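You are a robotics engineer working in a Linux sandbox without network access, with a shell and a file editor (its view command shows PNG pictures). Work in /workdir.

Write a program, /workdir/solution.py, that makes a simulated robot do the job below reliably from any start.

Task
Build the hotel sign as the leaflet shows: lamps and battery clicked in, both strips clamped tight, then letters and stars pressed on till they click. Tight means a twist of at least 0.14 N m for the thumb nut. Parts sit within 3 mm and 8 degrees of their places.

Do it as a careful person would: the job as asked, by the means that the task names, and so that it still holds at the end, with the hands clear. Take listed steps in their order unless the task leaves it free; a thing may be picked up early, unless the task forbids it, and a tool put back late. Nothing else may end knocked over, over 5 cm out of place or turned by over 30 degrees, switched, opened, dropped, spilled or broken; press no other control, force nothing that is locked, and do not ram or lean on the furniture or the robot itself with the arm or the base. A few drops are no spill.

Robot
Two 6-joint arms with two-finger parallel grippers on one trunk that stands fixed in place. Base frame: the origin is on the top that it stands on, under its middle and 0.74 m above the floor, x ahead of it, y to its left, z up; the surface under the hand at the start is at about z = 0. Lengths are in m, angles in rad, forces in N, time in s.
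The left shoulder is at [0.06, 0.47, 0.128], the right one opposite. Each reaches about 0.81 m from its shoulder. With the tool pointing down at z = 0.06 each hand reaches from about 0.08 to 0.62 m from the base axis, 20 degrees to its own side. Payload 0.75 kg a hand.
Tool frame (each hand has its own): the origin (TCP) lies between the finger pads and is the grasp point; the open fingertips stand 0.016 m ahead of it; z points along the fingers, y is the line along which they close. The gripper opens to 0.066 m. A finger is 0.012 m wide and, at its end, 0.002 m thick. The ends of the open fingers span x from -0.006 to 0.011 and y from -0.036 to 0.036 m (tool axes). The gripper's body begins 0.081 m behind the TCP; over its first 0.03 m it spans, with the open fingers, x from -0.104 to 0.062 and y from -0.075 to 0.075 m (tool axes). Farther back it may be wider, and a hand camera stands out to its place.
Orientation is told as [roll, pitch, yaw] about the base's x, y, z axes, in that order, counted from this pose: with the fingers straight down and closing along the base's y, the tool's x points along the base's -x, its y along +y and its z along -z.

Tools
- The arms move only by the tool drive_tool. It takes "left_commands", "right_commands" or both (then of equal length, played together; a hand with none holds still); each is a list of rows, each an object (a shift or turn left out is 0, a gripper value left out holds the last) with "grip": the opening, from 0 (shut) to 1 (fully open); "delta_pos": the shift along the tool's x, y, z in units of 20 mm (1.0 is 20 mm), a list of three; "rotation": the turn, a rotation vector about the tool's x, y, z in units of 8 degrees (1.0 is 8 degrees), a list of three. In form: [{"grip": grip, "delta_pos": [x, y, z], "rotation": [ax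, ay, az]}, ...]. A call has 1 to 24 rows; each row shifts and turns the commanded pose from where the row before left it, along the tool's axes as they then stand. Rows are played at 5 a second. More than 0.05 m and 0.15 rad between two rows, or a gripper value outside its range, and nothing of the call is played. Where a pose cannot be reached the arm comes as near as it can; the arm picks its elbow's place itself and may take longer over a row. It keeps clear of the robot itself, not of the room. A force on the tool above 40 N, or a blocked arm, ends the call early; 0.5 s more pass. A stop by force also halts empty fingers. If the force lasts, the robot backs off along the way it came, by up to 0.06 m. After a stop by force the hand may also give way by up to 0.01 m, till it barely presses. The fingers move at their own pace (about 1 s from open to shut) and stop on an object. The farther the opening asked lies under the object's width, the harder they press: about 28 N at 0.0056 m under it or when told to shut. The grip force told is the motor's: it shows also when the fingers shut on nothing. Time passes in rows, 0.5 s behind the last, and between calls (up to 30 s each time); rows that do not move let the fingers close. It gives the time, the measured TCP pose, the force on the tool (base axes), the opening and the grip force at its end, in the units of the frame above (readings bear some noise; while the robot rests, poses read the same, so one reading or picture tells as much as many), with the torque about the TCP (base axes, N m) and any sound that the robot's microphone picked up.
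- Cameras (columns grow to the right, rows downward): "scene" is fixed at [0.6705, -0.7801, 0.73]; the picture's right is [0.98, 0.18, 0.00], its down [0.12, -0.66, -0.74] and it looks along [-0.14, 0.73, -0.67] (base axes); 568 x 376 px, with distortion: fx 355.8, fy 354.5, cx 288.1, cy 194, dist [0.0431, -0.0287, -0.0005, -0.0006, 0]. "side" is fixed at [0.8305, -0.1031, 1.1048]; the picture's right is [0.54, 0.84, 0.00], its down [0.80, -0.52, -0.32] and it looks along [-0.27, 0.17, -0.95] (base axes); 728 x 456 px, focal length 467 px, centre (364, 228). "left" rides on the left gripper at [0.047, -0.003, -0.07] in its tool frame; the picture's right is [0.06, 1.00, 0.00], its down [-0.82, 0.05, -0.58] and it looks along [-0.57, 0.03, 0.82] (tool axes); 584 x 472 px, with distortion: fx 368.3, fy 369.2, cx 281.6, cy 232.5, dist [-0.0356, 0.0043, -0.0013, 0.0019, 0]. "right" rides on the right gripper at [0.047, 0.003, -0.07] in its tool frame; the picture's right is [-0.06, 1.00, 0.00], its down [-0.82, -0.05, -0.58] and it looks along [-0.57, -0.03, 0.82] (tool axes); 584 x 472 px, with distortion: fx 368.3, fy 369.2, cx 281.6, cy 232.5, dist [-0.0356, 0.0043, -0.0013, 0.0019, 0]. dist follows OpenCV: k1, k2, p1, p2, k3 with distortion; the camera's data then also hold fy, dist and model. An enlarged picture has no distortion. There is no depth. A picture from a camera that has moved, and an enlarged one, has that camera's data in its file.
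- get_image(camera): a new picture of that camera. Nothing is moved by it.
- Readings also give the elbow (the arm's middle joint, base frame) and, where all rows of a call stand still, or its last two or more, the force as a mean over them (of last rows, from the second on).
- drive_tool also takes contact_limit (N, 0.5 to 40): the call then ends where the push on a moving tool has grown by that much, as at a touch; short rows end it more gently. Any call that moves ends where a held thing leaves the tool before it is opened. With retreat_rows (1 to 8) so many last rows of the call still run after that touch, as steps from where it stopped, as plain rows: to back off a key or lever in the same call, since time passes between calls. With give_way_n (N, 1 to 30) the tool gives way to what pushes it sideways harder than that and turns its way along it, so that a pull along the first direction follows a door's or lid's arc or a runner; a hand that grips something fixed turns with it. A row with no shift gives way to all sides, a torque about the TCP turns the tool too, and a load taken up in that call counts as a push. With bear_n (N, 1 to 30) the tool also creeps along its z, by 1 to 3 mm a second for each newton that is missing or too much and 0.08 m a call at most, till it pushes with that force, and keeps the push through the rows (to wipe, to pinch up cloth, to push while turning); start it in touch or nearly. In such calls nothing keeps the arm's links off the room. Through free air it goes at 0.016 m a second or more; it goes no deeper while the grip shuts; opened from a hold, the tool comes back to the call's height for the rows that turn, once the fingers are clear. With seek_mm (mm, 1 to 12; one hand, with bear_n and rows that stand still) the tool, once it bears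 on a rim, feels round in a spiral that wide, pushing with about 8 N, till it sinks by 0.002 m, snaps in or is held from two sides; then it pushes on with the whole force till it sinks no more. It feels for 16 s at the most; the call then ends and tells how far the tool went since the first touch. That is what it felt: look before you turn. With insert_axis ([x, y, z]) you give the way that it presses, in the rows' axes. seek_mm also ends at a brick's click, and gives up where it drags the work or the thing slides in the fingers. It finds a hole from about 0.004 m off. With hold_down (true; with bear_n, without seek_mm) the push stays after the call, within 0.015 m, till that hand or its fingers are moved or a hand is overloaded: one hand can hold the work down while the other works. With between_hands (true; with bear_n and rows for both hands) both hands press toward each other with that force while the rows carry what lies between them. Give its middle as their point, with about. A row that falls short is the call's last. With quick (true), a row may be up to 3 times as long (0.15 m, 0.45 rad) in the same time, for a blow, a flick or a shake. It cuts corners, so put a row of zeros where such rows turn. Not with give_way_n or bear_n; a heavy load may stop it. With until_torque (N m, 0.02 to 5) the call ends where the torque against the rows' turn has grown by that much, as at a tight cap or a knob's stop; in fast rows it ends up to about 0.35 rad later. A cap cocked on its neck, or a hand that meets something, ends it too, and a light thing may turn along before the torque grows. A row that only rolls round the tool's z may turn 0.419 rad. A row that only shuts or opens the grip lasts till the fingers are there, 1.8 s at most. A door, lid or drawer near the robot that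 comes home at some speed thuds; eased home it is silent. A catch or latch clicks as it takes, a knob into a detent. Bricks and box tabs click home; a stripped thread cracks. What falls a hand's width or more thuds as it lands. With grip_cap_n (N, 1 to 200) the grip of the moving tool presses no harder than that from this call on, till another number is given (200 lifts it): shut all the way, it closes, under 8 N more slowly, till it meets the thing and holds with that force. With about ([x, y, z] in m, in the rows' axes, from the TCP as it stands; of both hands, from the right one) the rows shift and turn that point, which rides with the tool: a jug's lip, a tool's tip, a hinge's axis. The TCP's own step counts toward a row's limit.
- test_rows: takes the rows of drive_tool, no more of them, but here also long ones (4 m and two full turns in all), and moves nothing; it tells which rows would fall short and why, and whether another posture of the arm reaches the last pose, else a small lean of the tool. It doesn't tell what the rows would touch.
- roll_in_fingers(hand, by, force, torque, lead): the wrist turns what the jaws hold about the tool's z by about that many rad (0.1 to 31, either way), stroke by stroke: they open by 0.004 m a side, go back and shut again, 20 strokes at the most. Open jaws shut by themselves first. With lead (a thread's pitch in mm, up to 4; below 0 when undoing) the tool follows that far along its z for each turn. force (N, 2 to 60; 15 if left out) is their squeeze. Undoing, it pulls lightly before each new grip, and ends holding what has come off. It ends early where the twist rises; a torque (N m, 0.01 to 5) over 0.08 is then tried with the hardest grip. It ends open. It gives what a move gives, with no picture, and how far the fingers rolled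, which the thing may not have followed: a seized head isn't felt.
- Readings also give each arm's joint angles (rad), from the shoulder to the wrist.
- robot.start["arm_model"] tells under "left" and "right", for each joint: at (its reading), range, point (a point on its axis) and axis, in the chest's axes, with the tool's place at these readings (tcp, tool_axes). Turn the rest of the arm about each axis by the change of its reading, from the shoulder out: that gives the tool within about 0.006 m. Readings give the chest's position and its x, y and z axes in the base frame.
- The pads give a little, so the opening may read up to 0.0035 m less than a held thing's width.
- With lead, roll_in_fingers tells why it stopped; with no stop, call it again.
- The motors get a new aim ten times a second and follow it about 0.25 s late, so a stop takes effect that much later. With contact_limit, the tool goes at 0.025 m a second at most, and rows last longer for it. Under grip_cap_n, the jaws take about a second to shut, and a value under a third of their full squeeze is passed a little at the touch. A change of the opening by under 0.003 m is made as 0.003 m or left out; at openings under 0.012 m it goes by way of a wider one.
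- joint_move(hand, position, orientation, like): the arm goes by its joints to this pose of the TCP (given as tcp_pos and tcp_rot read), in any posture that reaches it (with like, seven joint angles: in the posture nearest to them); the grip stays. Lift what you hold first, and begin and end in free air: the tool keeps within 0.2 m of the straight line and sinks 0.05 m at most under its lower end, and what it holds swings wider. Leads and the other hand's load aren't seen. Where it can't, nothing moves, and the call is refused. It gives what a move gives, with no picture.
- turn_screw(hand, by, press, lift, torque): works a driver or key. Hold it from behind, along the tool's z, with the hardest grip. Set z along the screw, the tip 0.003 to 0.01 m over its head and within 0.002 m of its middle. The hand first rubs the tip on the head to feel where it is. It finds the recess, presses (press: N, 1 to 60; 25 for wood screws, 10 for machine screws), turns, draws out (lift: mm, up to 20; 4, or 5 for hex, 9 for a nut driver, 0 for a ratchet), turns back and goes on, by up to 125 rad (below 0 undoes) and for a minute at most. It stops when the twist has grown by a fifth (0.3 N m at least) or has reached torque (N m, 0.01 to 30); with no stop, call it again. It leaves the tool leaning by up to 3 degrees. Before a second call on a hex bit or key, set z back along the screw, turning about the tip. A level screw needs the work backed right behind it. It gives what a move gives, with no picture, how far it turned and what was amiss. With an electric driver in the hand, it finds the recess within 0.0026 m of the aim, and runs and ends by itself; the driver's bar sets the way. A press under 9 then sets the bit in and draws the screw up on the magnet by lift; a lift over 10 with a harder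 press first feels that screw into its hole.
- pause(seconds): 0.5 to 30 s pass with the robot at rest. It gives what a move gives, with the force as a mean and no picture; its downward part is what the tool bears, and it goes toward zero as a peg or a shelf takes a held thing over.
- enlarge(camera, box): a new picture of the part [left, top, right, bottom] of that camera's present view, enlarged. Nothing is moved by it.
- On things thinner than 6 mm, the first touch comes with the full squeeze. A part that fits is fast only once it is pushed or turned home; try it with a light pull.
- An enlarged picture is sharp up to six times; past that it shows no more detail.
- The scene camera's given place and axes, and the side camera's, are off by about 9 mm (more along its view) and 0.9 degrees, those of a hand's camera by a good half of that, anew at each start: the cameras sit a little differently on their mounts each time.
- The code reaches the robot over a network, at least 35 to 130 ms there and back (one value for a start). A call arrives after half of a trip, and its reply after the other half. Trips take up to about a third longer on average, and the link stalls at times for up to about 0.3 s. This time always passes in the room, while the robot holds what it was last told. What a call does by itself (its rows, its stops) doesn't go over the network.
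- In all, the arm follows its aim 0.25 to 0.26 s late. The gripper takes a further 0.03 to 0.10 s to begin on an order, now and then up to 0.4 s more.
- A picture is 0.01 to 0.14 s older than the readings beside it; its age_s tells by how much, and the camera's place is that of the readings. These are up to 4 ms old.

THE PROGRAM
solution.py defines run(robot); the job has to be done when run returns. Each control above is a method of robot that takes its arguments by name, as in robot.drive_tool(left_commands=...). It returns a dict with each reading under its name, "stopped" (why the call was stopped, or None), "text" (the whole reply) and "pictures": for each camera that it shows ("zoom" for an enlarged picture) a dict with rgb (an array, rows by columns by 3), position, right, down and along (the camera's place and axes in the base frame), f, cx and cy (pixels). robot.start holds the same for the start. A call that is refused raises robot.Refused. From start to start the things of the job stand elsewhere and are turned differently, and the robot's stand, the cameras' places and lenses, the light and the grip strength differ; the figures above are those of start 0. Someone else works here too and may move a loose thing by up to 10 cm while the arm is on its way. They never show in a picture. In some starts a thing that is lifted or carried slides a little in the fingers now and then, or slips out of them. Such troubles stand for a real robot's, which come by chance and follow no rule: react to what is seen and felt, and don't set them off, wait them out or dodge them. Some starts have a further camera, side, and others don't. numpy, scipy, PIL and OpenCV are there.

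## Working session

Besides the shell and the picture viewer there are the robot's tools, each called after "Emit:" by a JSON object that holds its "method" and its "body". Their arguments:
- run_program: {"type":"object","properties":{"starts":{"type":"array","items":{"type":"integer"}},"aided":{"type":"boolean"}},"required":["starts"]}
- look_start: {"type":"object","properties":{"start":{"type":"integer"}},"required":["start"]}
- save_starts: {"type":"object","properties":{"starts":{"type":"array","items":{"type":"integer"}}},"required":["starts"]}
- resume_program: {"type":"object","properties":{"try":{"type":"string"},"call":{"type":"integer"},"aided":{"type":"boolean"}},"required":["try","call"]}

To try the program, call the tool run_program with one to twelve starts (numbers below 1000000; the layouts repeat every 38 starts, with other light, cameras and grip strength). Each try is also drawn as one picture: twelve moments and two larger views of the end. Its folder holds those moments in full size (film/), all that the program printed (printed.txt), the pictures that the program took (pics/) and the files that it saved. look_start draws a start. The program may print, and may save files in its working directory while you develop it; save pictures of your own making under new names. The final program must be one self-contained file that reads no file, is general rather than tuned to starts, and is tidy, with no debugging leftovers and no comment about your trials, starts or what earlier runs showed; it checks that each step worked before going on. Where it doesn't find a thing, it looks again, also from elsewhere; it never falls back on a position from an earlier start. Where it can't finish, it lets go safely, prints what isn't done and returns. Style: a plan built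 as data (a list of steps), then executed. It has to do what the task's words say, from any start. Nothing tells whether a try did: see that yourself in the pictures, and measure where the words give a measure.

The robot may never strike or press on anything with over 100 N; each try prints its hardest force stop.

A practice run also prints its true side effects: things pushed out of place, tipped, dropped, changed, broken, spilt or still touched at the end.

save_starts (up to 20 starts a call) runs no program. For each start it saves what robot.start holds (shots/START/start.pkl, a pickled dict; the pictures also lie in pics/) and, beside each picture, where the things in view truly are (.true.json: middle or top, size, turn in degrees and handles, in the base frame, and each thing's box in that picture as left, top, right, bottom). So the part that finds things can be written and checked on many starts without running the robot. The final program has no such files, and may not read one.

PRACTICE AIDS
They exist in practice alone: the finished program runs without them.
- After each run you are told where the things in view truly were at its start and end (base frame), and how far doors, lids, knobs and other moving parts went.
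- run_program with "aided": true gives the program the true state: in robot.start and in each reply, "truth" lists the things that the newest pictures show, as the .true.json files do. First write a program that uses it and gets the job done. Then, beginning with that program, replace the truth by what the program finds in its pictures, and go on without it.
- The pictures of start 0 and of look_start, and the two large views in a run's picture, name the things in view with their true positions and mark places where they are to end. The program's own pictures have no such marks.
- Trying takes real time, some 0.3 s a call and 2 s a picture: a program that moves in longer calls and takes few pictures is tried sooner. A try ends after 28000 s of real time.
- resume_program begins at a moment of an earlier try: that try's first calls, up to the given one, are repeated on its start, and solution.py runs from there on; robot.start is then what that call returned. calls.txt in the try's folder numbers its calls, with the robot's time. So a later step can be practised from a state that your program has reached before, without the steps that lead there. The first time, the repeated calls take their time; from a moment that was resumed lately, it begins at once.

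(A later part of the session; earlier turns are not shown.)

```bash
cd /workdir && cat src/d_models.py src/j_run.py exp/dbg.py
```

```text
# ---------------------------------------------------------------- the kit (mm; z = 0 is a thing's underside)

FLOOR, RIM, STRIP, BAR = 6.2, 22, 5, 8
ROW, END = 35, 131
LAMP_PLACES = ((-76, -ROW), (0, -ROW), (76, -ROW), (-30, ROW))
BATTERY_PLACE = (62, ROW)
LETTER_X = dict(zip("HOTEL", (-92, -46, 0, 46, 92)))
STAR_X = (-60, 0, 60)
BORNE = {"letter strip": list(LETTER_X.items()), "star strip": [("star", x) for x in STAR_X]}
OUTLINES = {
    "H": [(-17, -20), (-7, -20), (-7, -4.5), (7, -4.5), (7, -20), (17, -20),
          (17, 20), (7, 20), (7, 4.5), (-7, 4.5), (-7, 20), (-17, 20)],
    "O": box(-17, 17, -20, 20, 6),
    "T": [(-5, -20), (5, -20), (5, 10), (17, 10), (17, 20), (-17, 20), (-17, 10), (-5, 10)],
    "E": [(-17, -20), (17, -20), (17, -11), (-7, -11), (-7, -4.5), (12, -4.5),
          (12, 4.5), (-7, 4.5), (-7, 11), (17, 11), (17, 20), (-17, 20)],
    "L": [(-17, -20), (17, -20), (17, -10), (-7, -10), (-7, 20), (-17, 20)],
}
PINS = {
    "letter strip": [(x, y, 2.5) for x, y in ((-104, 0), (-80, 0), (-58, 0), (-34, 0), (0, 15), (0, -13),
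                                              (34, 12), (34, -12), (80, 12), (101, -15))],
    "star strip": [(x, 0, 4) for x in STAR_X],
}
O_HOLE = box(-7, 7, -11, 11)[::-1]
LETTERING = (
    [(-25.7, -5), (-18, -5), (-18, -3), (-23.1, -3), (-23.1, 5), (-25.7, 5)],
    [(-17.2, -5), (-9, -5), (-9, -3), (-14.7, -3), (-14.7, -0.8), (-9.5, -0.8), (-9.5, 1), (-14.7, 1),
     (-14.7, 3), (-9.1, 3), (-9.1, 5), (-17.2, 5)],
    [(-8, -5), (-3, -5), (-0.3, -3.7), (1, -1.2), (1, 1.2), (-0.3, 3.7), (-3, 5), (-8, 5)],
    [(-5.5, 3), (-3.2, 2.9), (-1.7, 1.2), (-1.7, -1.2), (-3.2, -2.9), (-5.5, -3)],
    [(9, -5.2), (11.5, -4.3), (12.6, -1.8), (11.6, 0.9), (8, 1.8), (12, 2.8), (9.3, 5.1), (6.4, 3.8),
     (5.2, 0), (6.3, -4)],
    [(20, -5), (22.7, -5), (26.1, 5), (23.6, 5), (21.4, -2.6), (19.1, 5), (16.6, 5)],
)


def case_shape():
    s = Shape(3).prism(box(-142, 142, -61, 61), 6, RIM, DARK, crease=0.2, foot=0.5, weight=0.4)
    for side in (-1, 1):
        channel = box(-121, 121, ROW * side - 22, ROW * side + 22)
        s.prism(channel[::-1], FLOOR, RIM, DARK, crease=0.3, foot=0).mark(channel, FLOOR, LIGHT)
        for y in (ROW * side - 6, ROW * side + 6):
            s.mark(box(-118, 118, y - 1.5, y + 1.5), FLOOR, ORANGE)
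    for (x, y), half in [(p, 12) for p in LAMP_PLACES] + [(BATTERY_PLACE, 19)]:
        for k in (-half, half):
            s.prism(ring(x + k, y, 2.5, 10), FLOOR, FLOOR + 6, DARK, crease=0, step=1)
    for outline in LETTERING:
        s.mark(outline, RIM, LIGHT, step=1)
    for x in (-END, END):
        s.prism(ring(x, 0, 2.9, 10), RIM, 46.5, LIGHT, step=1.5)
        for y in (-ROW, ROW):
            s.prism(ring(x, y, 2.5, 10), RIM, 35, ANY, weight=0.5, step=1.5)
    return s


def letter_shape(letter):
    s = Shape(1.2, bevel=0.24 * (letter != "O")).prism(OUTLINES[letter], 0, 14, RED)
    return s.prism(O_HOLE, 0, 14, RED) if letter == "O" else s


def lamp_shape(colour):
    s = Shape(1.2).prism(box(-21, 21, -9, 9, 3), 0, 12.7, colour).sockets([(-12, 0, 2.4), (12, 0, 2.4)])
    for x in (-13, 0, 13):
        s.prism(ring(x, 0, 3.8, 16), 12.7, 13.3, YELLOW, crease=0)
    return s


def battery_shape():
    s = Shape(1.2).prism(box(-28, 28, -14, 14, 3), 0, 15, (-0.55, 0, 0.85))
    for row in s.rows:
        row[12:15] *= abs(row[0]) > 8.2 * MM
    for k in (-1, 1):
        s.edge((8.2 * k, -14, 15), (8.2 * k, 14, 15), UP, (-k, 0, 0), BLUE, printed=True)
    return s.sockets([(-19, 0, 2.4), (19, 0, 2.4)])


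def bar_shape(colour, hole):
    s = Shape(1.5).prism(box(-10, 10, -58, 58), 0, BAR, colour)
    for y in (-ROW, 0, ROW):
        s.mark(ring(0, y, 3.5, 16), BAR, hole)
    return s


def printed(s, kind, x, z):
    """Add to a shape the print that shows where a letter or a star goes."""
    if kind == "star":
        return s.mark(ring(x, 0, 19.8, 10, 9.8), z, (0.8, 0.5, -0.3), step=1.2)
    for outline in (O_HOLE, box(-17, 17, -20, 20)) if kind == "O" else (OUTLINES[kind],):
        s.mark(np.array(outline) + (x, 0), z, PINK, step=1.5)
    return s


def strip_shape(kind, colour, hole):
    s = Shape(2).prism(box(-141, 141, -25, 25), 0, STRIP, colour)
    for x in (-END, END):
        s.mark(ring(x, 0, 3.4, 16), STRIP, hole)
    for part, x in BORNE[kind]:
        printed(s, part, x, STRIP)
    return s


def board_shape(rails=()):
    s = Shape(5).prism(box(-150, 150, -125, 125), 0, 6, (0.8, 0.1, -0.9), crease=0, foot=0.3)
    for x, y in rails:
        s.solid(box(x - 5, x + 5, -120, y), 16)
    return s


def leaflet_shape():
    """The card in its own plane: its rim and its two large pictures of the sign."""
    s, middle, scale = Shape(3).solid(box(0, 1, 0, 1), 0), np.array([101.4, 46.4]), 0.568
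    s.mark(box(-210, 210, 0, 297), 0, LIGHT, step=6).mark(box(33, 168.7, 40.4, 78.8), 0, DARK)
    s.mark([(-161, 62), (-47, 41.7), (-35.5, 62.5), (-153, 82.2)], 0, DARK)
    s.edge((-174.4, 38.4, 0), (-44.5, 13.4, 0), UP, (-0.19, -0.98, 0), DARK, printed=True)
    for letter, x in LETTER_X.items():
        s.mark(middle + scale * (np.array(OUTLINES[letter]) + (x, -ROW)), 0, (0, -0.7, -0.7), weight=0.3)
    for x in STAR_X:
        s.mark(middle + scale * ring(x, ROW, 20, 10, 10), 0, ORANGE, weight=0.3)
    return s


def finger_shape(opening):
    """The edges of the two fingers in the tool's frame; the opening is in mm."""
    s = Shape(1).solid(box(0, 1, 0, 1), -1000)
    for k in (-1, 1):
        front, back, heel, ridge = ((x, k * (opening / 2 + y), z) for x, y, z in FINGER)
        s.edge(front, back, -UP, (0, -k, 0), DARK, printed=True, step=0.7)
        s.edge(back, heel, -UP, (0, -k, 0), DARK, printed=True)
        s.edge(front, ridge, -UP, (1, 0, 0), DARK, printed=True)
    return s.done()


RAILED = ("letter strip", "star strip", "bar")
ON_TRAY = RAILED + ("battery", "nut")
TRAY = board_shape(((-110, 120), (-25, 120), (100, 20))).done()
FINGER = ((9.2, 0, 15.5), (-1.1, 0, 15.5), (-15, 3.65, -25), (15.1, 14.1, -15))
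TIP = np.array([4.0, 0, 15.5]) * MM
SHAPES = {
    "case": case_shape().done(),
    "leaflet": leaflet_shape().done(),
    "board": board_shape().done(),
    "lamp": lamp_shape(WHITE).done(),
    "battery": battery_shape().done(),
    "letter strip": strip_shape("letter strip", WHITE, DARK).done(),
    "star strip": strip_shape("star strip", BLUE, ANY).done(),
    "bar": bar_shape(WHITE, DARK).done(),
    "nut": Shape(1).prism(ring(0, 0, 10.9, 24), 0, 14, DARK).mark(ring(0, 0, 3.5, 16), 14, ANY).done(),
    "star": Shape(1.2, bevel=0.14).prism(ring(0, 0, 19, 10, 9.5), 0, 12, ANY, crease=1).done(),
    **{letter: letter_shape(letter).done() for letter in OUTLINES},
}
PRINTS = {kind: printed(Shape(1).solid(box(0, 1, 0, 1), 0), kind, 0, 0).done() for kind in (*OUTLINES, "star")}

# Bars and lamps are bright while they lie, but may look dark under the gripper.
HANDLED = {**SHAPES, "bar": bar_shape(ANY, ANY).done(), "lamp": lamp_shape(ANY).done()}


# ---------------------------------------------------------------- the plan

Step = namedtuple("Step", "title skill arguments")


def make_plan():
    def places(kind, z, *xys):
        return [(kind, flat(x * MM, y * MM, z * MM)) for x, y in xys]

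    lamps, battery = places("lamp", FLOOR, *LAMP_PLACES), places("battery", FLOOR, BATTERY_PLACE)
    strips = places("letter strip", RIM, (0, -ROW)) + places("star strip", RIM, (0, ROW))
    bars = places("bar", RIM + STRIP, (-END, 0), (END, 0))
    nuts = places("nut", RIM + STRIP + BAR, (-END, 0), (END, 0))
    letters = [job for letter, x in LETTER_X.items() for job in places(letter, RIM + STRIP, (x, -ROW))]
    stars = places("star", RIM + STRIP, *((x, ROW) for x in STAR_X))
    return [
        Step("look round", Builder.look_round, ()),
        Step("set the case within reach", Builder.bring, (lamps, battery + strips + bars + nuts, letters + stars)),
        *(Step("click in a lamp", Builder.click, job) for job in lamps),
        Step("set the case within reach", Builder.bring, (battery + strips + bars + nuts, letters + stars)),
        *(Step("click in the battery", Builder.click, job) for job in battery),
        *(Step(f"lay on the {job[0]}", Builder.lay, job) for job in strips),
        *(Step("lay on a clamp bar", Builder.lay, job) for job in bars),
        *(step for job in nuts for step in (Step("put on a thumb nut", Builder.lay, job),
                                            Step("tighten that nut", Builder.tighten, job))),
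        Step("set the case within reach", Builder.bring, (letters + stars,)),
        *(Step(f"press on the {job[0]}", Builder.click, job) for job in letters + stars),
        Step("take the hands away", Builder.clear, ()),
    ]


def perform(builder, step, tries=10):
    """Do a step, with a fresh look and a new try after each trouble; tells whether it got done."""
    trouble, shunned = None, []
    for _ in range(tries):
        try:
            if trouble:
                builder.recover()
            if isinstance(trouble, OutOfReach):
                shunned.append(builder.case.pose)
                builder.bring([step.arguments] * 3, shunned=shunned)
            step.skill(builder, *step.arguments)
            return True
        except (Trouble, builder.robot.Refused) as error:
            trouble = error
            print(f"{step.title}: {error}")
    return False


def run(robot):
    builder, plan = Builder(robot), make_plan()
    for k, step in enumerate(plan):
        if not perform(builder, step):
            print("Not done:", "; ".join(s.title for s in plan[k:-1]))
            perform(builder, Step("let go", Builder.recover, ()), 2)
            perform(builder, plan[-1], 2)
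            return
    print("The sign is built.")


import time, pickle, resource
_LOG=open('log.txt','w',buffering=1)
np.set_printoptions(precision=1,suppress=True,linewidth=220)
def log(*a): print(*a,file=_LOG)
def six(d): return np.r_[d[:3]/MM,d[3:]/DEG]
def p4(T): return np.r_[T[:3,3]/MM,yaw_of(T)/DEG,tilt_of(T)/DEG]
def ints(a): return np.round(a).astype(int)
def lean_of(T): return round(math.acos(np.clip(-T[2,2],-1,1))/DEG*(1 if T[2,0]>=0 else -1))
_CALLS=[0]; _DEPTH=[0]
def _note(s,tag,r,q0):
    n=s.name
    extra=[(k,v) for k,v in r.items() if not k.startswith(('left','right','chest','time','text','stopped','pictures','truth','stops so'))]
    log('    ',n[0],tag,'#%d'%_CALLS[0],'t',r['time'],'tip',s.tip*1000,'dq',ints((s.q-q0)*1000),'lag',ints((s.aim-s.q)*1000),'F',s.force,'Mz',r[n+'_moment'][2],'w %.1f'%(s.width*1000),r[n+'_gripper_force'],r['stopped'] or '',extra or '')
def _wrap(name):
    f=getattr(Hand,name)
    def g(s,*a,**k):
        q0=s.q; _DEPTH[0]+=1
        try: r=f(s,*a,**k)
        finally: _DEPTH[0]-=1
        if not _DEPTH[0]: _note(s,name,s.reply,q0)
        return r
    setattr(Hand,name,g)
for _n in ('jump','play','glide','inch','bear','roll','grip','sink'): _wrap(_n)
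_N=[0]; _LAST=[]
def shot(v,items,tag,keep=False):
    im=np.clip(v.rgb,0,255).astype(np.uint8)[:,:,::-1].copy()
    free=v.free; v.free=getattr(v,'free0',free)
    _N[0]+=1
    pickle.dump(dict(png=cv2.imencode('.png',im)[1],f=v.f,c=v.c,free=cv2.imencode('.png',v.free)[1],camera=v.camera,poses=[T for _,T in items],built=_B[0].world.built if _B else []),open(f'v{_N[0]:03d}_{tag}.pkl','wb'))
    for shape,T in items:
        _,uv,n,col,w,J=v.edges(shape,T)
        if not len(uv): continue
        gap,clear=v.match(uv,n,col,2)
        for p,g,c in zip(uv,gap,clear):
            x,y=p.round().astype(int)
            cv2.rectangle(im,(x,y),(x,y),(0,255,0) if abs(g)<1 and c>0.4 else (255,0,255),-1)
    v.free=free
    cv2.imwrite(f'v{_N[0]:03d}_{tag}.jpg',im,[1,90]); return 'v%03d'%_N[0]
def dump(sc,name='world.pkl'):
    pickle.dump(dict(things=[(t.kind,t.pose,t.shape is TRAY) for t in sc.world.things],state=sc.calibration.state),open(name,'wb'))
def after(cls,name):
    def deco(h):
        f=getattr(cls,name)
        def g(s,*a,**k):
            try: r=f(s,*a,**k)
            except Trouble as e:
                if not hasattr(e,'seen'):
                    e.seen=1; log('!!! TROUBLE in',name,e,shot(_LAST[0],[(t.shape,t.pose) for t in _B[0].world.things],'trouble') if _LAST else '')
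                raise
            h(s,r,*a,**k); return r
        setattr(cls,name,g)
    return deco
_B=[]; _FIT=[]
@after(Hand,'look')
def _(s,v): _LAST[:]=[v]; v.free0=v.free.copy()
@after(View,'track')
def _(s,f,*a,**k): _FIT[:]=[f]
@after(World,'settle')
def _(s,f,*a,**k): _FIT[:]=[f]
@after(World,'find')
def _(s,out,views,wanted,*a,**k):
    if any(n>0 for n in wanted.values()): log('  find',{k:n for k,n in wanted.items() if n>0},' | '.join('%s %.2f/%.2f %s'%(o.kind,o.fit.support,o.fit.share,ints(p4(o.pose))) for o in out))
@after(Scout,'find_all')
def _(s,r,views,*a,**k): log('  shots',*[shot(v,[(t.shape,t.pose) for t in s.world.things],'survey') for v in views])
_CS=['']
@after(Scout,'see_case')
def _(s,T,h,v,*a,**k):
    _CS[0]='case %.2f %s'%(_FIT[0].support,None if T is None else p4(T))
    if T is None or not h.load and k.get('anew',True): log('  ',_CS[0],'err',h.error/DEG,shot(v,[(s.case.shape,s.case.pose if T is None else T)],'case'))
@after(Scout,'confirm')
def _(s,r,thing): log('  confirm',thing.kind,r,'%.2f'%_FIT[0].support,p4(thing.pose),shot(_LAST[0],[(thing.shape,thing.pose)],'confirm'))
@after(Scout,'survey')
def _(s,r): dump(s)
@after(Planner,'route')
def _(s,r,thing,seat): log('  route',thing.kind,ints(p4(thing.pose)),r[0] and (r[0].name,'lean',lean_of(r[1]),'open',round(r[2]*1000),'tip',ints(apply(inv(thing.pose)@r[1],TIP)*1000).tolist(),'elbow %.2f'%r[0].ik(r[1])[2]))
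@after(Planner,'onward')
def _(s,r,hand,thing,holds,*a):
    if len(holds)==1: log('  onward %.1f'%r[0],r[2] is not None and (ints(p4(r[2])).tolist(),'SEAT' if r[3] is not None else 'REST','lean',lean_of(r[2]@holds[0]),'elbow %.2f'%hand.ik(r[2]@holds[0])[2]),'tip',apply(holds[0],TIP)*1000,'firm',firmness(thing.kind,holds))
@after(Planner,'case_drag')
def _(s,r,*a): log('  DRAG',ints(p4(s.case.pose)),r and ('->',ints(p4(r[3][-1])).tolist(),r[0].name,ints(apply(r[1],TIP)*1000).tolist(),'lean',lean_of(r[1]),len(r[3])))
@after(Builder,'see_thing')
def _(s,r,hand,thing): log('  thing %.2f'%_FIT[0].support,p4(thing.pose),'change',six(r),shot(_LAST[0],[(thing.shape,thing.pose)],'thing'))
@after(Builder,'see_load')
def _(s,v,hand,doubt=None):
    if doubt is not None: log('  load %.2f'%hand.support,'K',hand.hold[:3,3]*1000,shot(v,[(hand.load.shape,hand.load.pose)],'load'))
@after(Builder,'sight')
def _(s,T,hand,seat,anew=False):
    P=hand.pose@hand.hold
    log('  sight %.2f rel'%hand.support,six(offset(T,P)),'K',hand.hold[:3,3]*1000,_CS[0],shot(_LAST[0],[(hand.load.shape,P),(s.case.shape,T@inv(seat))],'sight'))
@after(Builder,'see_nut')
def _(s,r,hand,*a): log('  nut height %.1f'%(r[1]*1000),'miss',(r[0]-apply(hand.pose,SPINDLE))*1000,_CS[0],shot(_LAST[0],[(s.case.shape,s.case.pose)],'nut'))
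@after(Builder,'keep')
def _(s,r,thing,seat): log('  KEPT',thing.kind,p4(seat),shot(_LAST[0],[(s.case.shape,s.case.pose)],'kept'))
@after(Builder,'see_laid')
def _(s,T,hand,thing,*a): log('  laid rel',six(offset(T,thing.pose)),_CS[0],shot(_LAST[0],[(thing.shape,thing.pose)],'laid'))
for _n in ('thumb','pick','put','fetch','enter','click','lay','tighten','bring','drag','recover'): after(Builder,_n)(lambda *a,**k:None)
class _Counted:
    def __init__(s,r): s.r=r; s.start=r.start; s.Refused=r.Refused
    def __getattr__(s,n):
        f=getattr(s.r,n)
        def g(*a,**k):
            try: out=f(*a,**k)
            except s.Refused as e: log('!!! REFUSED',n,e); raise
            _CALLS[0]+=1; return out
        return g
def _save(b,k):
    r=b.robot; rel=b.world.reliefs; b.world.reliefs={}; b.robot=None
    for h in b.hands: h.robot=None
    st=dict(things=[(t.kind,t.pose,t.shape is TRAY,t.misses) for t in b.world.things],built=b.world.built,expected=b.expected,cal=(b.calibration.state,b.calibration.doubt,[b.calibration.last[h] for h in b.hands]),
        hands=[{k:v for k,v in h.__dict__.items() if k not in('reply','error')} for h in b.hands],step=k,calls=_CALLS[0])
    pickle.dump(st,open(f'step{k:02d}.pkl','wb')); b.robot=r; b.world.reliefs=rel
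    for h in b.hands: h.robot=r
def _restore(robot,f):
    st=pickle.load(open(f,'rb')); b=Builder.__new__(Builder); b.robot=robot; b.world=World(); b.scene=np.zeros(3); b.failed=[]; b.trying=[]; b.expected=st['expected']
    for k,T,tr,m in st['things']:
        t=Thing(k,T); t.misses=m; b.world.things.append(t)
        if tr: t.shape=TRAY
    b.world.build(st['built']); hs=[]
    for d in st['hands']:
        h=Hand.__new__(Hand); h.__dict__.update(d); h.robot=robot; h.reply=dict(stopped=None); hs.append(h)
    b.hands=b.left,b.right=tuple(hs); c=b.calibration=Calibration(b.hands); c.state[:]=st['cal'][0]; c.doubt=st['cal'][1]; c.known=True; c.last=dict(zip(hs,st['cal'][2]))
    b.ease={h:Ease(h,b.world.of('leaflet')) for h in b.hands}
    _CALLS[0]=st['calls']; return b,st['step']
RESUME=None; STOP=99; TRIES=8
def run(robot):
    robot=_Counted(robot); plan=make_plan()
    b,k0=_restore(robot,RESUME) if RESUME else (Builder(robot),0)
    _B[:]=[b]
    for k,step in list(enumerate(plan))[k0:STOP]:
        if k: _save(b,k)
        log('STEP',k,step.title,'call',_CALLS[0],'t',max(h.reply.get('time',0) for h in b.hands),'cpu %.0f MB %.0f'%(time.process_time(),resource.getrusage(resource.RUSAGE_SELF).ru_maxrss/1024))
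        if not perform(b,step,TRIES): print('FAILED at',k,step.title); log('FAILED'); return
    log('DONE'); print('DONE')
```

```bash
cd /workdir && export PYTHONPATH=$PYTHONPATH:. && cat tmp/nuts.py && python3 tmp/nuts.py | cut -c1-220 | tail -70
```

```text
import re,glob,sys,numpy as np
def vec(s): return np.array([float(x) for x in s.split()])
for run in sorted(glob.glob('runs/02[6-8]_start*')):
    L=open(run+'/log.txt').read().split('\n'); on=False; out=''
    for i,l in enumerate(L):
        if l.startswith('STEP'):
            if out: print(run[5:],out)
            on='thumb nut' in l; out=''
        if not on: continue
        if l.startswith('  thing'): z=vec(re.search(r'\[(.*?)\]',l)[1])[2]
        if l.startswith('  load'):
            tip=vec(re.search(r'tip \[(.*?)\]',L[i-2])[1])[2]
            t=vec(re.search(r'tip \[(.*?)\]',L[i+1])[1]) if 'onward' in L[i+1] else [0,0,0]
            lean=re.search(r"'lean', (-?\d+)",L[i+1]); 
            out+=' | %s pick %.1f fit %.1f (%+.1f) lean %s %s'%(L[i-1].split()[0],tip-z,t[2],t[2]-tip+z,lean and lean[1],'REST' if 'REST' in L[i+1] else '')
        if l.startswith('  sight'):
            r=vec(re.search(r'rel \[(.*?)\]',l)[1])
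            if r[2]<14 and not L[i+1].split()[1:2]==['glide']: out+=' (%.1f %.1f %.1f)'%tuple(r[:3])
        if l.startswith('  laid'): out+=' LAID %.1f'%vec(re.search(r'rel \[(.*?)\]',l)[1])[2]
        if 'TROUBLE' in l: out+=' !!'
026_start0  | r pick 6.6 fit 6.9 (+0.3) lean 21 REST | l pick 5.2 fit 3.8 (-1.4) lean 20  (0.5 -0.4 5.0) LAID 4.9
026_start0  | r pick 4.6 fit 4.4 (-0.2) lean 21  (-0.2 -0.0 4.0) LAID 3.6
026_start1  !! | r pick 5.7 fit 5.6 (-0.1) lean 37  (2.0 0.3 13.8) (-1.4 -0.2 12.0) (0.2 0.9 5.2) LAID 4.6
026_start1  | r pick 4.6 fit 4.1 (-0.5) lean 19  (1.0 0.7 7.0) LAID 4.9
026_start2  | r pick 3.9 fit 4.0 (+0.1) lean -19 REST | l pick 4.9 fit 4.5 (-0.4) lean 20  (-0.8 0.9 2.9) LAID 2.3
026_start2  | r pick 3.1 fit 3.7 (+0.6) lean 15  (-0.7 -0.3 3.3) LAID 3.5
026_start3  | r pick 3.7 fit 3.1 (-0.6) lean 15  (0.2 -0.8 6.3) LAID 5.4
026_start3  | r pick 3.6 fit 4.2 (+0.6) lean -13  (-0.5 1.4 10.7) (-0.6 1.5 10.8) (1.4 -0.3 3.8) LAID 4.7
026_start30  | r pick 4.1 fit 4.1 (-0.0) lean 22  (-0.1 -0.1 4.3) LAID 4.8
026_start30  | r pick 3.8 fit 5.2 (+1.4) lean 34  (0.3 0.3 5.5) LAID 5.7
026_start8  !! | r pick 5.9 fit 6.6 (+0.7) lean 15 REST | l pick 4.8 fit 4.5 (-0.3) lean 16  (0.8 -1.0 3.8) LAID 3.5
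026_start8  | r pick 5.3 fit 6.2 (+0.9) lean 23  (0.2 -0.2 6.7) LAID 6.5
027_start0  | r pick 6.4 fit 4.9 (-1.5) lean -25 REST | l pick 5.8 fit 4.8 (-1.0) lean 29  (-0.9 0.6 13.8) (0.9 -0.1 6.0) LAID 4.8
027_start0  | r pick 4.8 fit 4.3 (-0.5) lean 22  (-0.6 -0.3 7.2) LAID 1.4
027_start15  | r pick 4.4 fit 4.8 (+0.4) lean 27  (0.4 -0.1 3.9) LAID 4.5
027_start15  | r pick 3.7 fit 3.5 (-0.2) lean 14  (2.6 -0.3 10.9) (2.7 -0.4 10.9) (2.1 -0.3 10.9) (2.2 -0.4 11.0) (2.0 0.3 10.9) (2.2 0.3 10.9) (3.6 0.7 11.1) (3.8 0.6 11.2) (0.5 -1.9 11.2) (0.6 -1.9 11.2) (-2.8 1.4 13.6
027_start16  | r pick 3.4 fit 4.3 (+0.9) lean -13  (-0.5 -0.1 9.1) (1.1 0.1 3.6) LAID 3.8
027_start19  | r pick 8.0 fit 7.8 (-0.2) lean 21  (-0.2 -0.1 4.7) LAID 4.1
027_start19  | r pick 5.4 fit 5.9 (+0.5) lean 37  (0.5 -0.4 10.1) (1.2 0.6 4.3) LAID 4.5
027_start7  | r pick 6.6 fit 9.7 (+3.1) lean 25 REST | r pick 3.6 fit 6.5 (+2.9) lean -4  (-0.4 -1.4 2.7) LAID 4.1
027_start7  | r pick 4.0 fit 3.8 (-0.2) lean 22 REST | l pick 3.1 fit 3.7 (+0.6) lean -13  (-0.1 -0.8 5.0) LAID 5.5
028_start15  | r pick 5.0 fit 6.1 (+1.1) lean 27  (1.2 0.5 5.4) LAID 5.2
028_start15  | r pick 2.4 fit 3.6 (+1.2) lean 17  (-0.1 0.9 10.4) (-0.2 0.9 10.3) (-1.4 0.1 9.7) (-1.5 0.0 9.6) (0.2 -0.3 10.5) (0.3 -0.4 10.6) (-2.6 -0.2 13.5) (1.7 1.4 12.6) (-0.9 1.7 12.0) (0.9 0.4 12.7) (-0.5 1.9 12.
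028_start16  | r pick 4.8 fit 5.0 (+0.2) lean 14  (-0.5 0.6 4.3) LAID 5.1
028_start16  | r pick 7.9 fit 6.9 (-1.0) lean 21 REST | l pick 5.1 fit 6.0 (+0.9) lean -12  (-1.4 0.2 5.2) LAID 4.8
028_start4  | r pick 6.4 fit 6.5 (+0.1) lean 20  (-0.6 0.3 4.3) LAID 4.5
028_start4  | r pick 4.2 fit 4.6 (+0.4) lean 20 REST | l pick 2.0 fit 3.5 (+1.5) lean 15  (0.7 -0.5 4.3) LAID 3.7
028_start6  | r pick 3.7 fit 4.0 (+0.3) lean 15  (0.3 -0.9 10.3) (0.3 -0.9 10.3) (0.3 -0.6 10.1) (0.3 -0.5 10.1) (0.7 -0.8 10.1) (0.8 -0.8 10.2) (-0.1 0.2 9.7) (-0.9 0.4 4.2) LAID 3.6
028_start6  | r pick 4.6 fit 5.1 (+0.5) lean 36 REST | l pick 6.3 fit 8.0 (+1.7) lean 14  (-0.8 0.2 9.5) (-0.7 0.3 9.4) (0.9 0.0 9.2) (0.7 0.0 8.2) (0.4 0.2 3.7) LAID 3.9
028_start8  | r pick 6.6 fit 7.1 (+0.5) lean 15 REST | l pick 4.6 fit 4.3 (-0.3) lean 15  (-0.1 -0.2 11.0) (-0.1 -0.1 11.0) (0.3 -0.5 10.8) (0.2 -0.5 10.7) (0.0 -0.3 10.7) (-0.0 -0.3 10.7) (-0.1 1.8 11.0) (-0.1 1.8 11.0)
028_start8  | r pick 4.7 fit 4.8 (+0.1) lean 15  (1.6 0.7 10.9) (1.7 0.8 11.0) (1.0 0.3 11.0) (1.2 0.4 11.0) (0.5 -0.1 10.9) (0.6 0.0 10.9) (1.1 0.9 10.8) (1.2 1.0 10.9) (0.1 -0.7 10.9) (0.2 -0.5 11.0) (0.5 0.7 10.9) (0.
028_start9  | r pick 3.1 fit 3.8 (+0.7) lean 15  (-0.6 0.6 4.1) LAID 3.9
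028_start9  | r pick 5.1 fit 6.3 (+1.2) lean 37  (-0.8 -0.6 12.0) (-0.4 -0.3 13.8) (0.8 -0.0 10.1) (0.8 0.0 10.2) (1.3 0.1 12.0) (-0.1 -0.5 4.7) LAID 4.0
```

```bash
cd /workdir && awk '/^STEP 14/,/^STEP 15/' runs/028_start8/log.txt | cut -c1-230 | sed -n 14,60p
```

```text
     r inch #863 t 1077.3 tip [ 649.7 -290.9    9. ] dq [  0   0   2   0 -17  -3] lag [  0 -24 -14   5   6   0] F [ 6.7  2.2 -0.2] Mz 0.01 w 37.0 0.1  
     r grip #864 t 1078.5 tip [ 649.5 -291.     9. ] dq [0 0 0 0 1 0] lag [  0 -24 -14   5   5   0] F [ 3.3  0.8 -0.4] Mz 0.01 w 20.8 27.5  
     r glide #865 t 1080.0 tip [ 641.9 -297.4   69.4] dq [ -7 -73 -68  -7 154  14] lag [ -2 -58  -4   0  -3   0] F [ 1.   0.9 -4.6] Mz -0.01 w 20.8 26.9  
  load 0.86 K [ 1.9  0.1 19.9] v285
  onward 0.2 ([446, -179, 35, -24, 0], 'SEAT', 'lean', 15, 'elbow 1.48') tip [0.7 0.4 4.8] firm [0.]
     r jump #869 t 1091.6 tip [ 436.3 -179.4  109.3] dq [  484  -533   768  -286  -229 -5112] lag [  1 -41   1  -1  -1  -2] F [7.3 7.4 0.4] Mz -0.08 w 20.8 27.0  
  sight 0.81 rel [-2.5  1.1 69.6  0.6  0.   0.7] K [ 2.   0.  19.8] case 0.71 [430.8 -49.4   0.  -85.2   0.2] v286
     r glide #871 t 1093.4 tip [ 442.3 -180.9   68.4] dq [  -2   51   68  -26 -103   43] lag [-3 -3 -4  4  0 -6] F [1.9 0.  2.7] Mz -0.11 w 20.8 26.7  
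  sight 0.80 rel [ 0.1 -1.1 30.  -0.5 -1.1 -0.1] K [ 2.  -0.  19.8] case 0.66 [431.1 -48.2   0.2 -85.1   0.6] v287
     r glide #873 t 1095.0 tip [ 442.3 -178.5   54.9] dq [ -5  17  23  19 -45  -8] lag [-6 -1 -6  7  5 -9] F [0.  1.4 2.8] Mz -0.06 w 20.8 27.0  
  sight 0.77 rel [-1.3  0.2 16.   0.2  0.   0.3] K [ 2.  -0.1 19.8] case 0.66 [431.5 -48.2   0.1 -85.1   0.3] v288
     r inch #875 t 1096.6 tip [ 443.7 -179.3   53.5] dq [-2  4  0 -4 -2  3] lag [  2 -30  -6  -5  -4   2] F [ 1.2  1.  -2. ] Mz -0.03 w 20.8 27.0  
  sight 0.78 rel [-0.  -0.1 14.6 -0.1 -0.   0.2] K [ 2.  -0.1 19.7] case 0.68 [431.7 -48.4   0.1 -85.1   0.3] v289
     r inch #877 t 1098.2 tip [ 444.3 -178.9   54. ] dq [ 0  0  0 -1 -3  0] lag [  0 -26  -6  -4  -4   3] F [ 1.5  1.8 -0.5] Mz -0.07 w 20.8 26.9  
  sight 0.79 rel [ 0.2  0.8 15.2  0.2 -0.1  0.3] K [ 2.  -0.1 19.8] case 0.68 [431.8 -48.6  -0.  -85.    0.3] v290
     r sink #879 t 1100.0 tip [ 446.  -178.7   50.7] dq [ 0 10 -2 -7 -5  4] lag [ 0 15 -4  3  1 -1] F [-6.8 -4.6 11.4] Mz -0.07 w 20.8 27.0  
  sight 0.79 rel [ 1.6  0.7 10.9 -0.2  0.1  0.4] K [ 2.  -0.  19.7] case 0.69 [432.4 -48.1   0.2 -85.1   0.1] v291
  sight 0.81 rel [ 1.7  0.8 11.  -0.3  0.3  0.4] K [ 2.  -0.1 19.6] case 0.69 [432.3 -48.1   0.1 -85.1   0.1] v292
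     r sink #882 t 1102.3 tip [ 446.8 -177.    58.5] dq [  0 -17   0   5  -2  -6] lag [  0 -42  -4  -2   3   5] F [ 2.9  4.6 -3.8] Mz 0.03 w 20.8 27.2  
  sight 0.81 rel [ 1.3  2.5 19.5  0.9 -0.1  0.4] K [ 2.  -0.1 19.6] case 0.68 [432.2 -47.9  -0.  -84.8   0.2] v293
     r inch #884 t 1103.9 tip [ 446.  -177.4   56.7] dq [  0  -2  11   0 -11   6] lag [  0 -24   2  -4  -4   1] F [2.7 2.8 0. ] Mz 0.01 w 20.8 26.7  
  sight 0.81 rel [ 0.9  1.2 17.   1.  -0.   0.4] K [ 2.  -0.1 19.6] case 0.69 [432.3 -47.5   0.3 -85.    0.2] v294
     r sink #886 t 1105.7 tip [ 445.4 -179.    49.4] dq [ 0 14  1 -4  0  0] lag [ 0 15  1  0 -4  1] F [-5.1 -4.  13.7] Mz -0.07 w 20.8 27.1  
  sight 0.81 rel [ 1.   0.3 11.   0.1  0.5  0.6] K [ 2.  -0.1 19.5] case 0.69 [432.1 -48.3  -0.2 -85.    0.1] v295
  sight 0.81 rel [ 1.2  0.4 11.   0.1  0.6  0.6] K [ 2.  -0.1 19.5] case 0.69 [432.  -48.3  -0.  -85.1   0.1] v296
     r sink #889 t 1108.2 tip [ 446.5 -178.7   57.8] dq [ -2 -17   2   2  -3  -4] lag [  2 -42  -1  -2  -1   5] F [ 6.6  7.2 -0.5] Mz -0.03 w 20.8 27.2  
  sight 0.81 rel [ 1.2  1.6 18.5  1.2  0.4  0.6] K [ 2.  -0.1 19.4] case 0.68 [432.4 -48.9   0.  -85.    0. ] v297
     r inch #891 t 1109.8 tip [ 444.9 -179.2   57.3] dq [ 0  0  0  5  7 -5] lag [  0 -26  -1   0   0   1] F [ 1.1  1.9 -1.3] Mz 0.04 w 20.8 27.1  
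  sight 0.79 rel [ 0.4  0.  18.1  0.8  0.6  0.6] K [ 2.  -0.1 19.4] case 0.69 [431.9 -48.4   0.1 -84.9   0.2] v298
     r inch #893 t 1111.5 tip [ 445.7 -178.4   57.6] dq [ 0  0  0  0 -5  0] lag [  0 -26  -1   2  -4   2] F [3.3 3.4 0.3] Mz -0.01 w 20.8 26.5  
  sight 0.82 rel [ 0.6  1.1 18.4  1.1  0.7  0.7] K [ 2.  -0.2 19.4] case 0.69 [432.1 -48.5  -0.  -84.9   0.1] v299
     r sink #895 t 1113.3 tip [ 444.4 -178.8   50. ] dq [ 2 15  2 -3 -2  3] lag [-2 17 -3  5 -2 -1] F [-3.1 -1.2 13.5] Mz -0.06 w 20.8 27.0  
  sight 0.83 rel [ 0.5 -0.1 10.9  0.3  1.2  0.7] K [ 2.  -0.1 19.3] case 0.68 [431.5 -48.1  -0.1 -84.9   0.1] v300
  sight 0.83 rel [ 0.6  0.  10.9  0.3  1.2  0.8] K [ 2.  -0.1 19.3] case 0.68 [431.5 -48.1  -0.  -85.    0.1] v301
     r sink #898 t 1115.6 tip [ 444.9 -177.3   57.2] dq [  0 -15   0   5  -2  -3] lag [ -2 -44  -3   0   0   2] F [ 3.5  4.6 -3.7] Mz 0.02 w 20.8 27.1  
  sight 0.82 rel [-0.2  1.7 18.2  1.4  0.7  0.7] K [ 2.1 -0.2 19.2] case 0.68 [431.6 -48.2   0.1 -84.8   0.1] v302
     r inch #900 t 1117.2 tip [ 446.8 -178.3   58.6] dq [-2 -2  0 -7 -3  5] lag [  2 -24  -3   1  -3  -1] F [2.5 2.2 0.6] Mz -0.08 w 20.8 27.3  
  sight 0.83 rel [ 1.1  2.  18.8  1.5  0.4  0.7] K [ 2.  -0.2 19.3] case 0.69 [432.3 -49.2   0.2 -84.9   0.1] v303
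     r sink #902 t 1119.0 tip [ 446.1 -178.6   50.8] dq [ 2 17 -2 -5  0  2] lag [ 0 16 -1  6 -3 -3] F [-6.2 -5.6 12.4] Mz -0.09 w 20.8 26.8  
  sight 0.81 rel [ 1.1  0.9 10.8  0.3  1.   0.8] K [ 2.  -0.1 19.2] case 0.69 [432.4 -48.4   0.2 -84.9   0. ] v304
  sight 0.82 rel [ 1.2  1.  10.9  0.2  1.3  0.8] K [ 2.  -0.1 19.1] case 0.69 [432.4 -48.4   0.1 -84.9   0. ] v305
     r sink #905 t 1121.3 tip [ 445.8 -176.6   56.6] dq [  2 -15   2   5  -2   0] lag [ -2 -44  -3   1  -1  -3] F [ 3.1  4.  -3.1] Mz -0.01 w 20.8 27.2  
  sight 0.83 rel [ 0.4  2.8 18.5  1.2  1.   0.7] K [ 2.  -0.2 19.1] case 0.68 [432.1 -47.9  -0.2 -84.8   0.1] v306
     r inch #907 t 1122.9 tip [ 444.2 -179.5   56.3] dq [ 0  0  0 -3 19 -2] lag [  0 -26  -3  -3  -2  -1] F [ 1.8  1.7 -1.6] Mz 0.02 w 20.8 26.9  
  sight 0.82 rel [ 0.  -1.3 18.2  0.1  1.2  0.6] K [ 2.  -0.1 19.1] case 0.68 [431.9 -47.6  -0.1 -84.8   0.2] v307
     r inch #909 t 1124.4 tip [ 445.3 -180.1   57.1] dq [ 0  0  0 -7  0  5] lag [  0 -26  -3   3 -11  -2] F [ 0.6  0.2 -1. ] Mz -0.03 w 20.8 26.9  
  sight 0.86 rel [ 0.6 -1.2 18.5  0.2  1.   0.5] K [ 2.  -0.1 19.1] case 0.69 [432.4 -48.1  -0.1 -84.8   0.1] v308
```

```bash
cd /workdir && grep -n "TOPPLED" src/*.py | head -20 && sed -n 1,20p src/a_math.py && grep -n "def prism" -A22 src/b_shape.py && cat dev.py | head -60
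```

```text
src/f_world.py:13:TOPPLED = 60 * DEG
src/f_world.py:160:        if tilt_of(T) > TOPPLED:
src/h_plan.py:153:        toppled = tilt_of(thing.pose) > TOPPLED
src/h_plan.py:239:        if tilt_of(thing.pose) > TOPPLED:
src/i_build.py:97:            if tilt_of(thing.pose) > TOPPLED and not sure:
import math
from collections import Counter, namedtuple
from functools import partial

import numpy as np
import cv2
from scipy import ndimage
from scipy.spatial.transform import Rotation

cv2.setNumThreads(1)

MM = 0.001
DEG = math.pi / 180
TURN = 2 * math.pi
UP = np.array([0.0, 0.0, 1.0])
DOWN = np.diag([-1.0, 1.0, -1.0])


# ---------------------------------------------------------------- frames

70:    def prism(self, outline, z0, z1, colour, crease=0.5, foot=1.0, weight=1.0, step=None):
71-        outline = np.array(outline, float)
72-        sides = list(self.sides(outline))
73-        for (a, b, out), (_, c, nxt) in zip(sides, sides[1:] + sides[:1]):
74-            self.edge((*a, z1), (*b, z1), UP, out, colour, crease, weight=weight, step=step)
75-            if foot:
76-                self.edge((*a, z0), (*b, z0), -UP, out, colour, crease, weight=weight * foot, step=step)
77-            if np.cross(out, nxt)[2] > 0:
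78-                sharp = 0.6 * crease * (out @ nxt < 0.5)
79-                self.edge((*b, z0), (*b, z1), out, nxt, colour, sharp, weight=weight, step=step)
80-        return self.solid(outline, z0 if self.is_hole(outline) else z1)
81-
82-    @staticmethod
83-    def is_hole(outline):
84-        return cv2.contourArea(outline.astype(np.float32), oriented=True) < 0
85-
86-    def solid(self, outline, z):
87-        self.solids.append((np.array(outline, float) * MM, z * MM))
88-        return self
89-
90-    def add(self, other, T):
91-        R = T[:3, :3]
92-        for r in other.rows:
import pickle, glob, sys, time, json
_ns=globals()
for _f in sorted(glob.glob('/workdir/src/[a-m]_*.py')): exec(compile(open(_f).read(),_f,'exec'),_ns)
from mont import mont
def draw(v,items,scale=2,crop=None):
    im=cv2.resize(np.clip(v.rgb,0,255).astype(np.uint8)[:,:,::-1],None,fx=scale,fy=scale,interpolation=cv2.INTER_CUBIC)
    m=cv2.resize(v.free,None,fx=scale,fy=scale,interpolation=cv2.INTER_NEAREST)
    cs,_=cv2.findContours(m,cv2.RETR_LIST,cv2.CHAIN_APPROX_SIMPLE); cv2.drawContours(im,cs,-1,(255,120,0),1)
    for shape,T in items:
        _,uv,n,col,w,J=v.edges(shape,T)
        if not len(uv): continue
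        gap,clear=v.match(uv,n,col,2)
        for p,g,c in zip(uv,gap,clear):
            x,y=((p+0.5)*scale-0.5).round().astype(int)
            cv2.rectangle(im,(x,y),(x+(scale>1),y+(scale>1)),(0,255,0) if abs(g)<1 and c>0.4 else (255,0,255),-1)
    if crop is not None:
        x,y,r=[int(k*scale) for k in crop]; im=cv2.copyMakeBorder(im,r,r,r,r,0); x=np.clip(x,0,im.shape[1]-2*r); y=np.clip(y,0,im.shape[0]-2*r); im=im[y:y+2*r,x:x+2*r].copy()
    return im
def rectify(v,T,z,xr,yr,res,grid=10):
    xs=np.arange(xr[0],xr[1],res); ys=np.arange(yr[1],yr[0],-res); X,Y=np.meshgrid(xs,ys)
    uv=v.pixels(np.stack([X,Y,0*X+z],-1)*MM,T).astype(np.float32)
    im=np.clip(cv2.remap(v.rgb,uv,None,cv2.INTER_CUBIC),0,255).astype(np.uint8)[:,:,::-1].copy()
    if grid:
      for x in np.arange(np.ceil(xr[0]/grid)*grid,xr[1],grid):
        for y in np.arange(np.ceil(yr[0]/grid)*grid,yr[1],grid):
            cv2.drawMarker(im,(int(round((x-xr[0])/res)),int(round((yr[1]-y)/res))),(0,200,0) if abs(x)>1e-6 and abs(y)>1e-6 else (255,0,255),cv2.MARKER_CROSS,5,1)
    return im
def pk(f): return pickle.load(open(f,'rb'))
np.set_printoptions(precision=2,suppress=True,linewidth=160)
def six(d): return np.r_[d[:3]/MM,d[3:]/DEG]
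def loadv(f):
    d=pk(f); v=View.__new__(View); v.rgb=(cv2.imdecode(d['png'],1)[:,:,::-1]+0.5 if 'png' in d else d['rgb']).astype(np.float32); v.f,v.c,v.free,v.camera=d['f'],d['c'],cv2.imdecode(d['free'],0) if 'png' in d else d['free'],d['camera']; v.built=d.get('built'); v.size=np.array(v.rgb.shape[1::-1]); v.plans={}; v.seeming=[]; return v,d['poses']
class FakeRobot:
    def __init__(s,n): s.start=pk(f'/workdir/shots/{n}/start.pkl')
def restore(run,k):
    import __main__
    for n in ('Thing','Shape','Hand'): setattr(__main__,n,globals()[n])
    class U(pickle.Unpickler):
        def find_class(s,m,n): return globals()[n] if n in('Thing','Shape','Hand') else super().find_class(m,n)
    st=U(open(f'/workdir/runs/{run}/step{k:02d}.pkl','rb')).load(); b=Builder.__new__(Builder); b.robot=None; b.world=World(); b.scene=np.zeros(3); b.failed=[]; b.trying=[]; b.expected=st['expected']
    for k,T,tr,m in st['things']:
        t=Thing(k,T); t.misses=m; b.world.things.append(t)
        if tr: t.shape=TRAY
    b.world.build(st['built']); hs=[]
    for d in st['hands']:
        h=Hand.__new__(Hand); h.__dict__.update(d); h.reply=dict(stopped=None); hs.append(h)
    b.hands=b.left,b.right=tuple(hs); c=b.calibration=Calibration(b.hands); c.state[:]=st['cal'][0]; c.doubt=st['cal'][1]; c.known=True
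    b.ease={h:Ease(h,b.world.of('leaflet')) for h in b.hands}; return b
def p4(T): return np.r_[T[:3,3]/MM,yaw_of(T)/DEG,tilt_of(T)/DEG].round(1)
```

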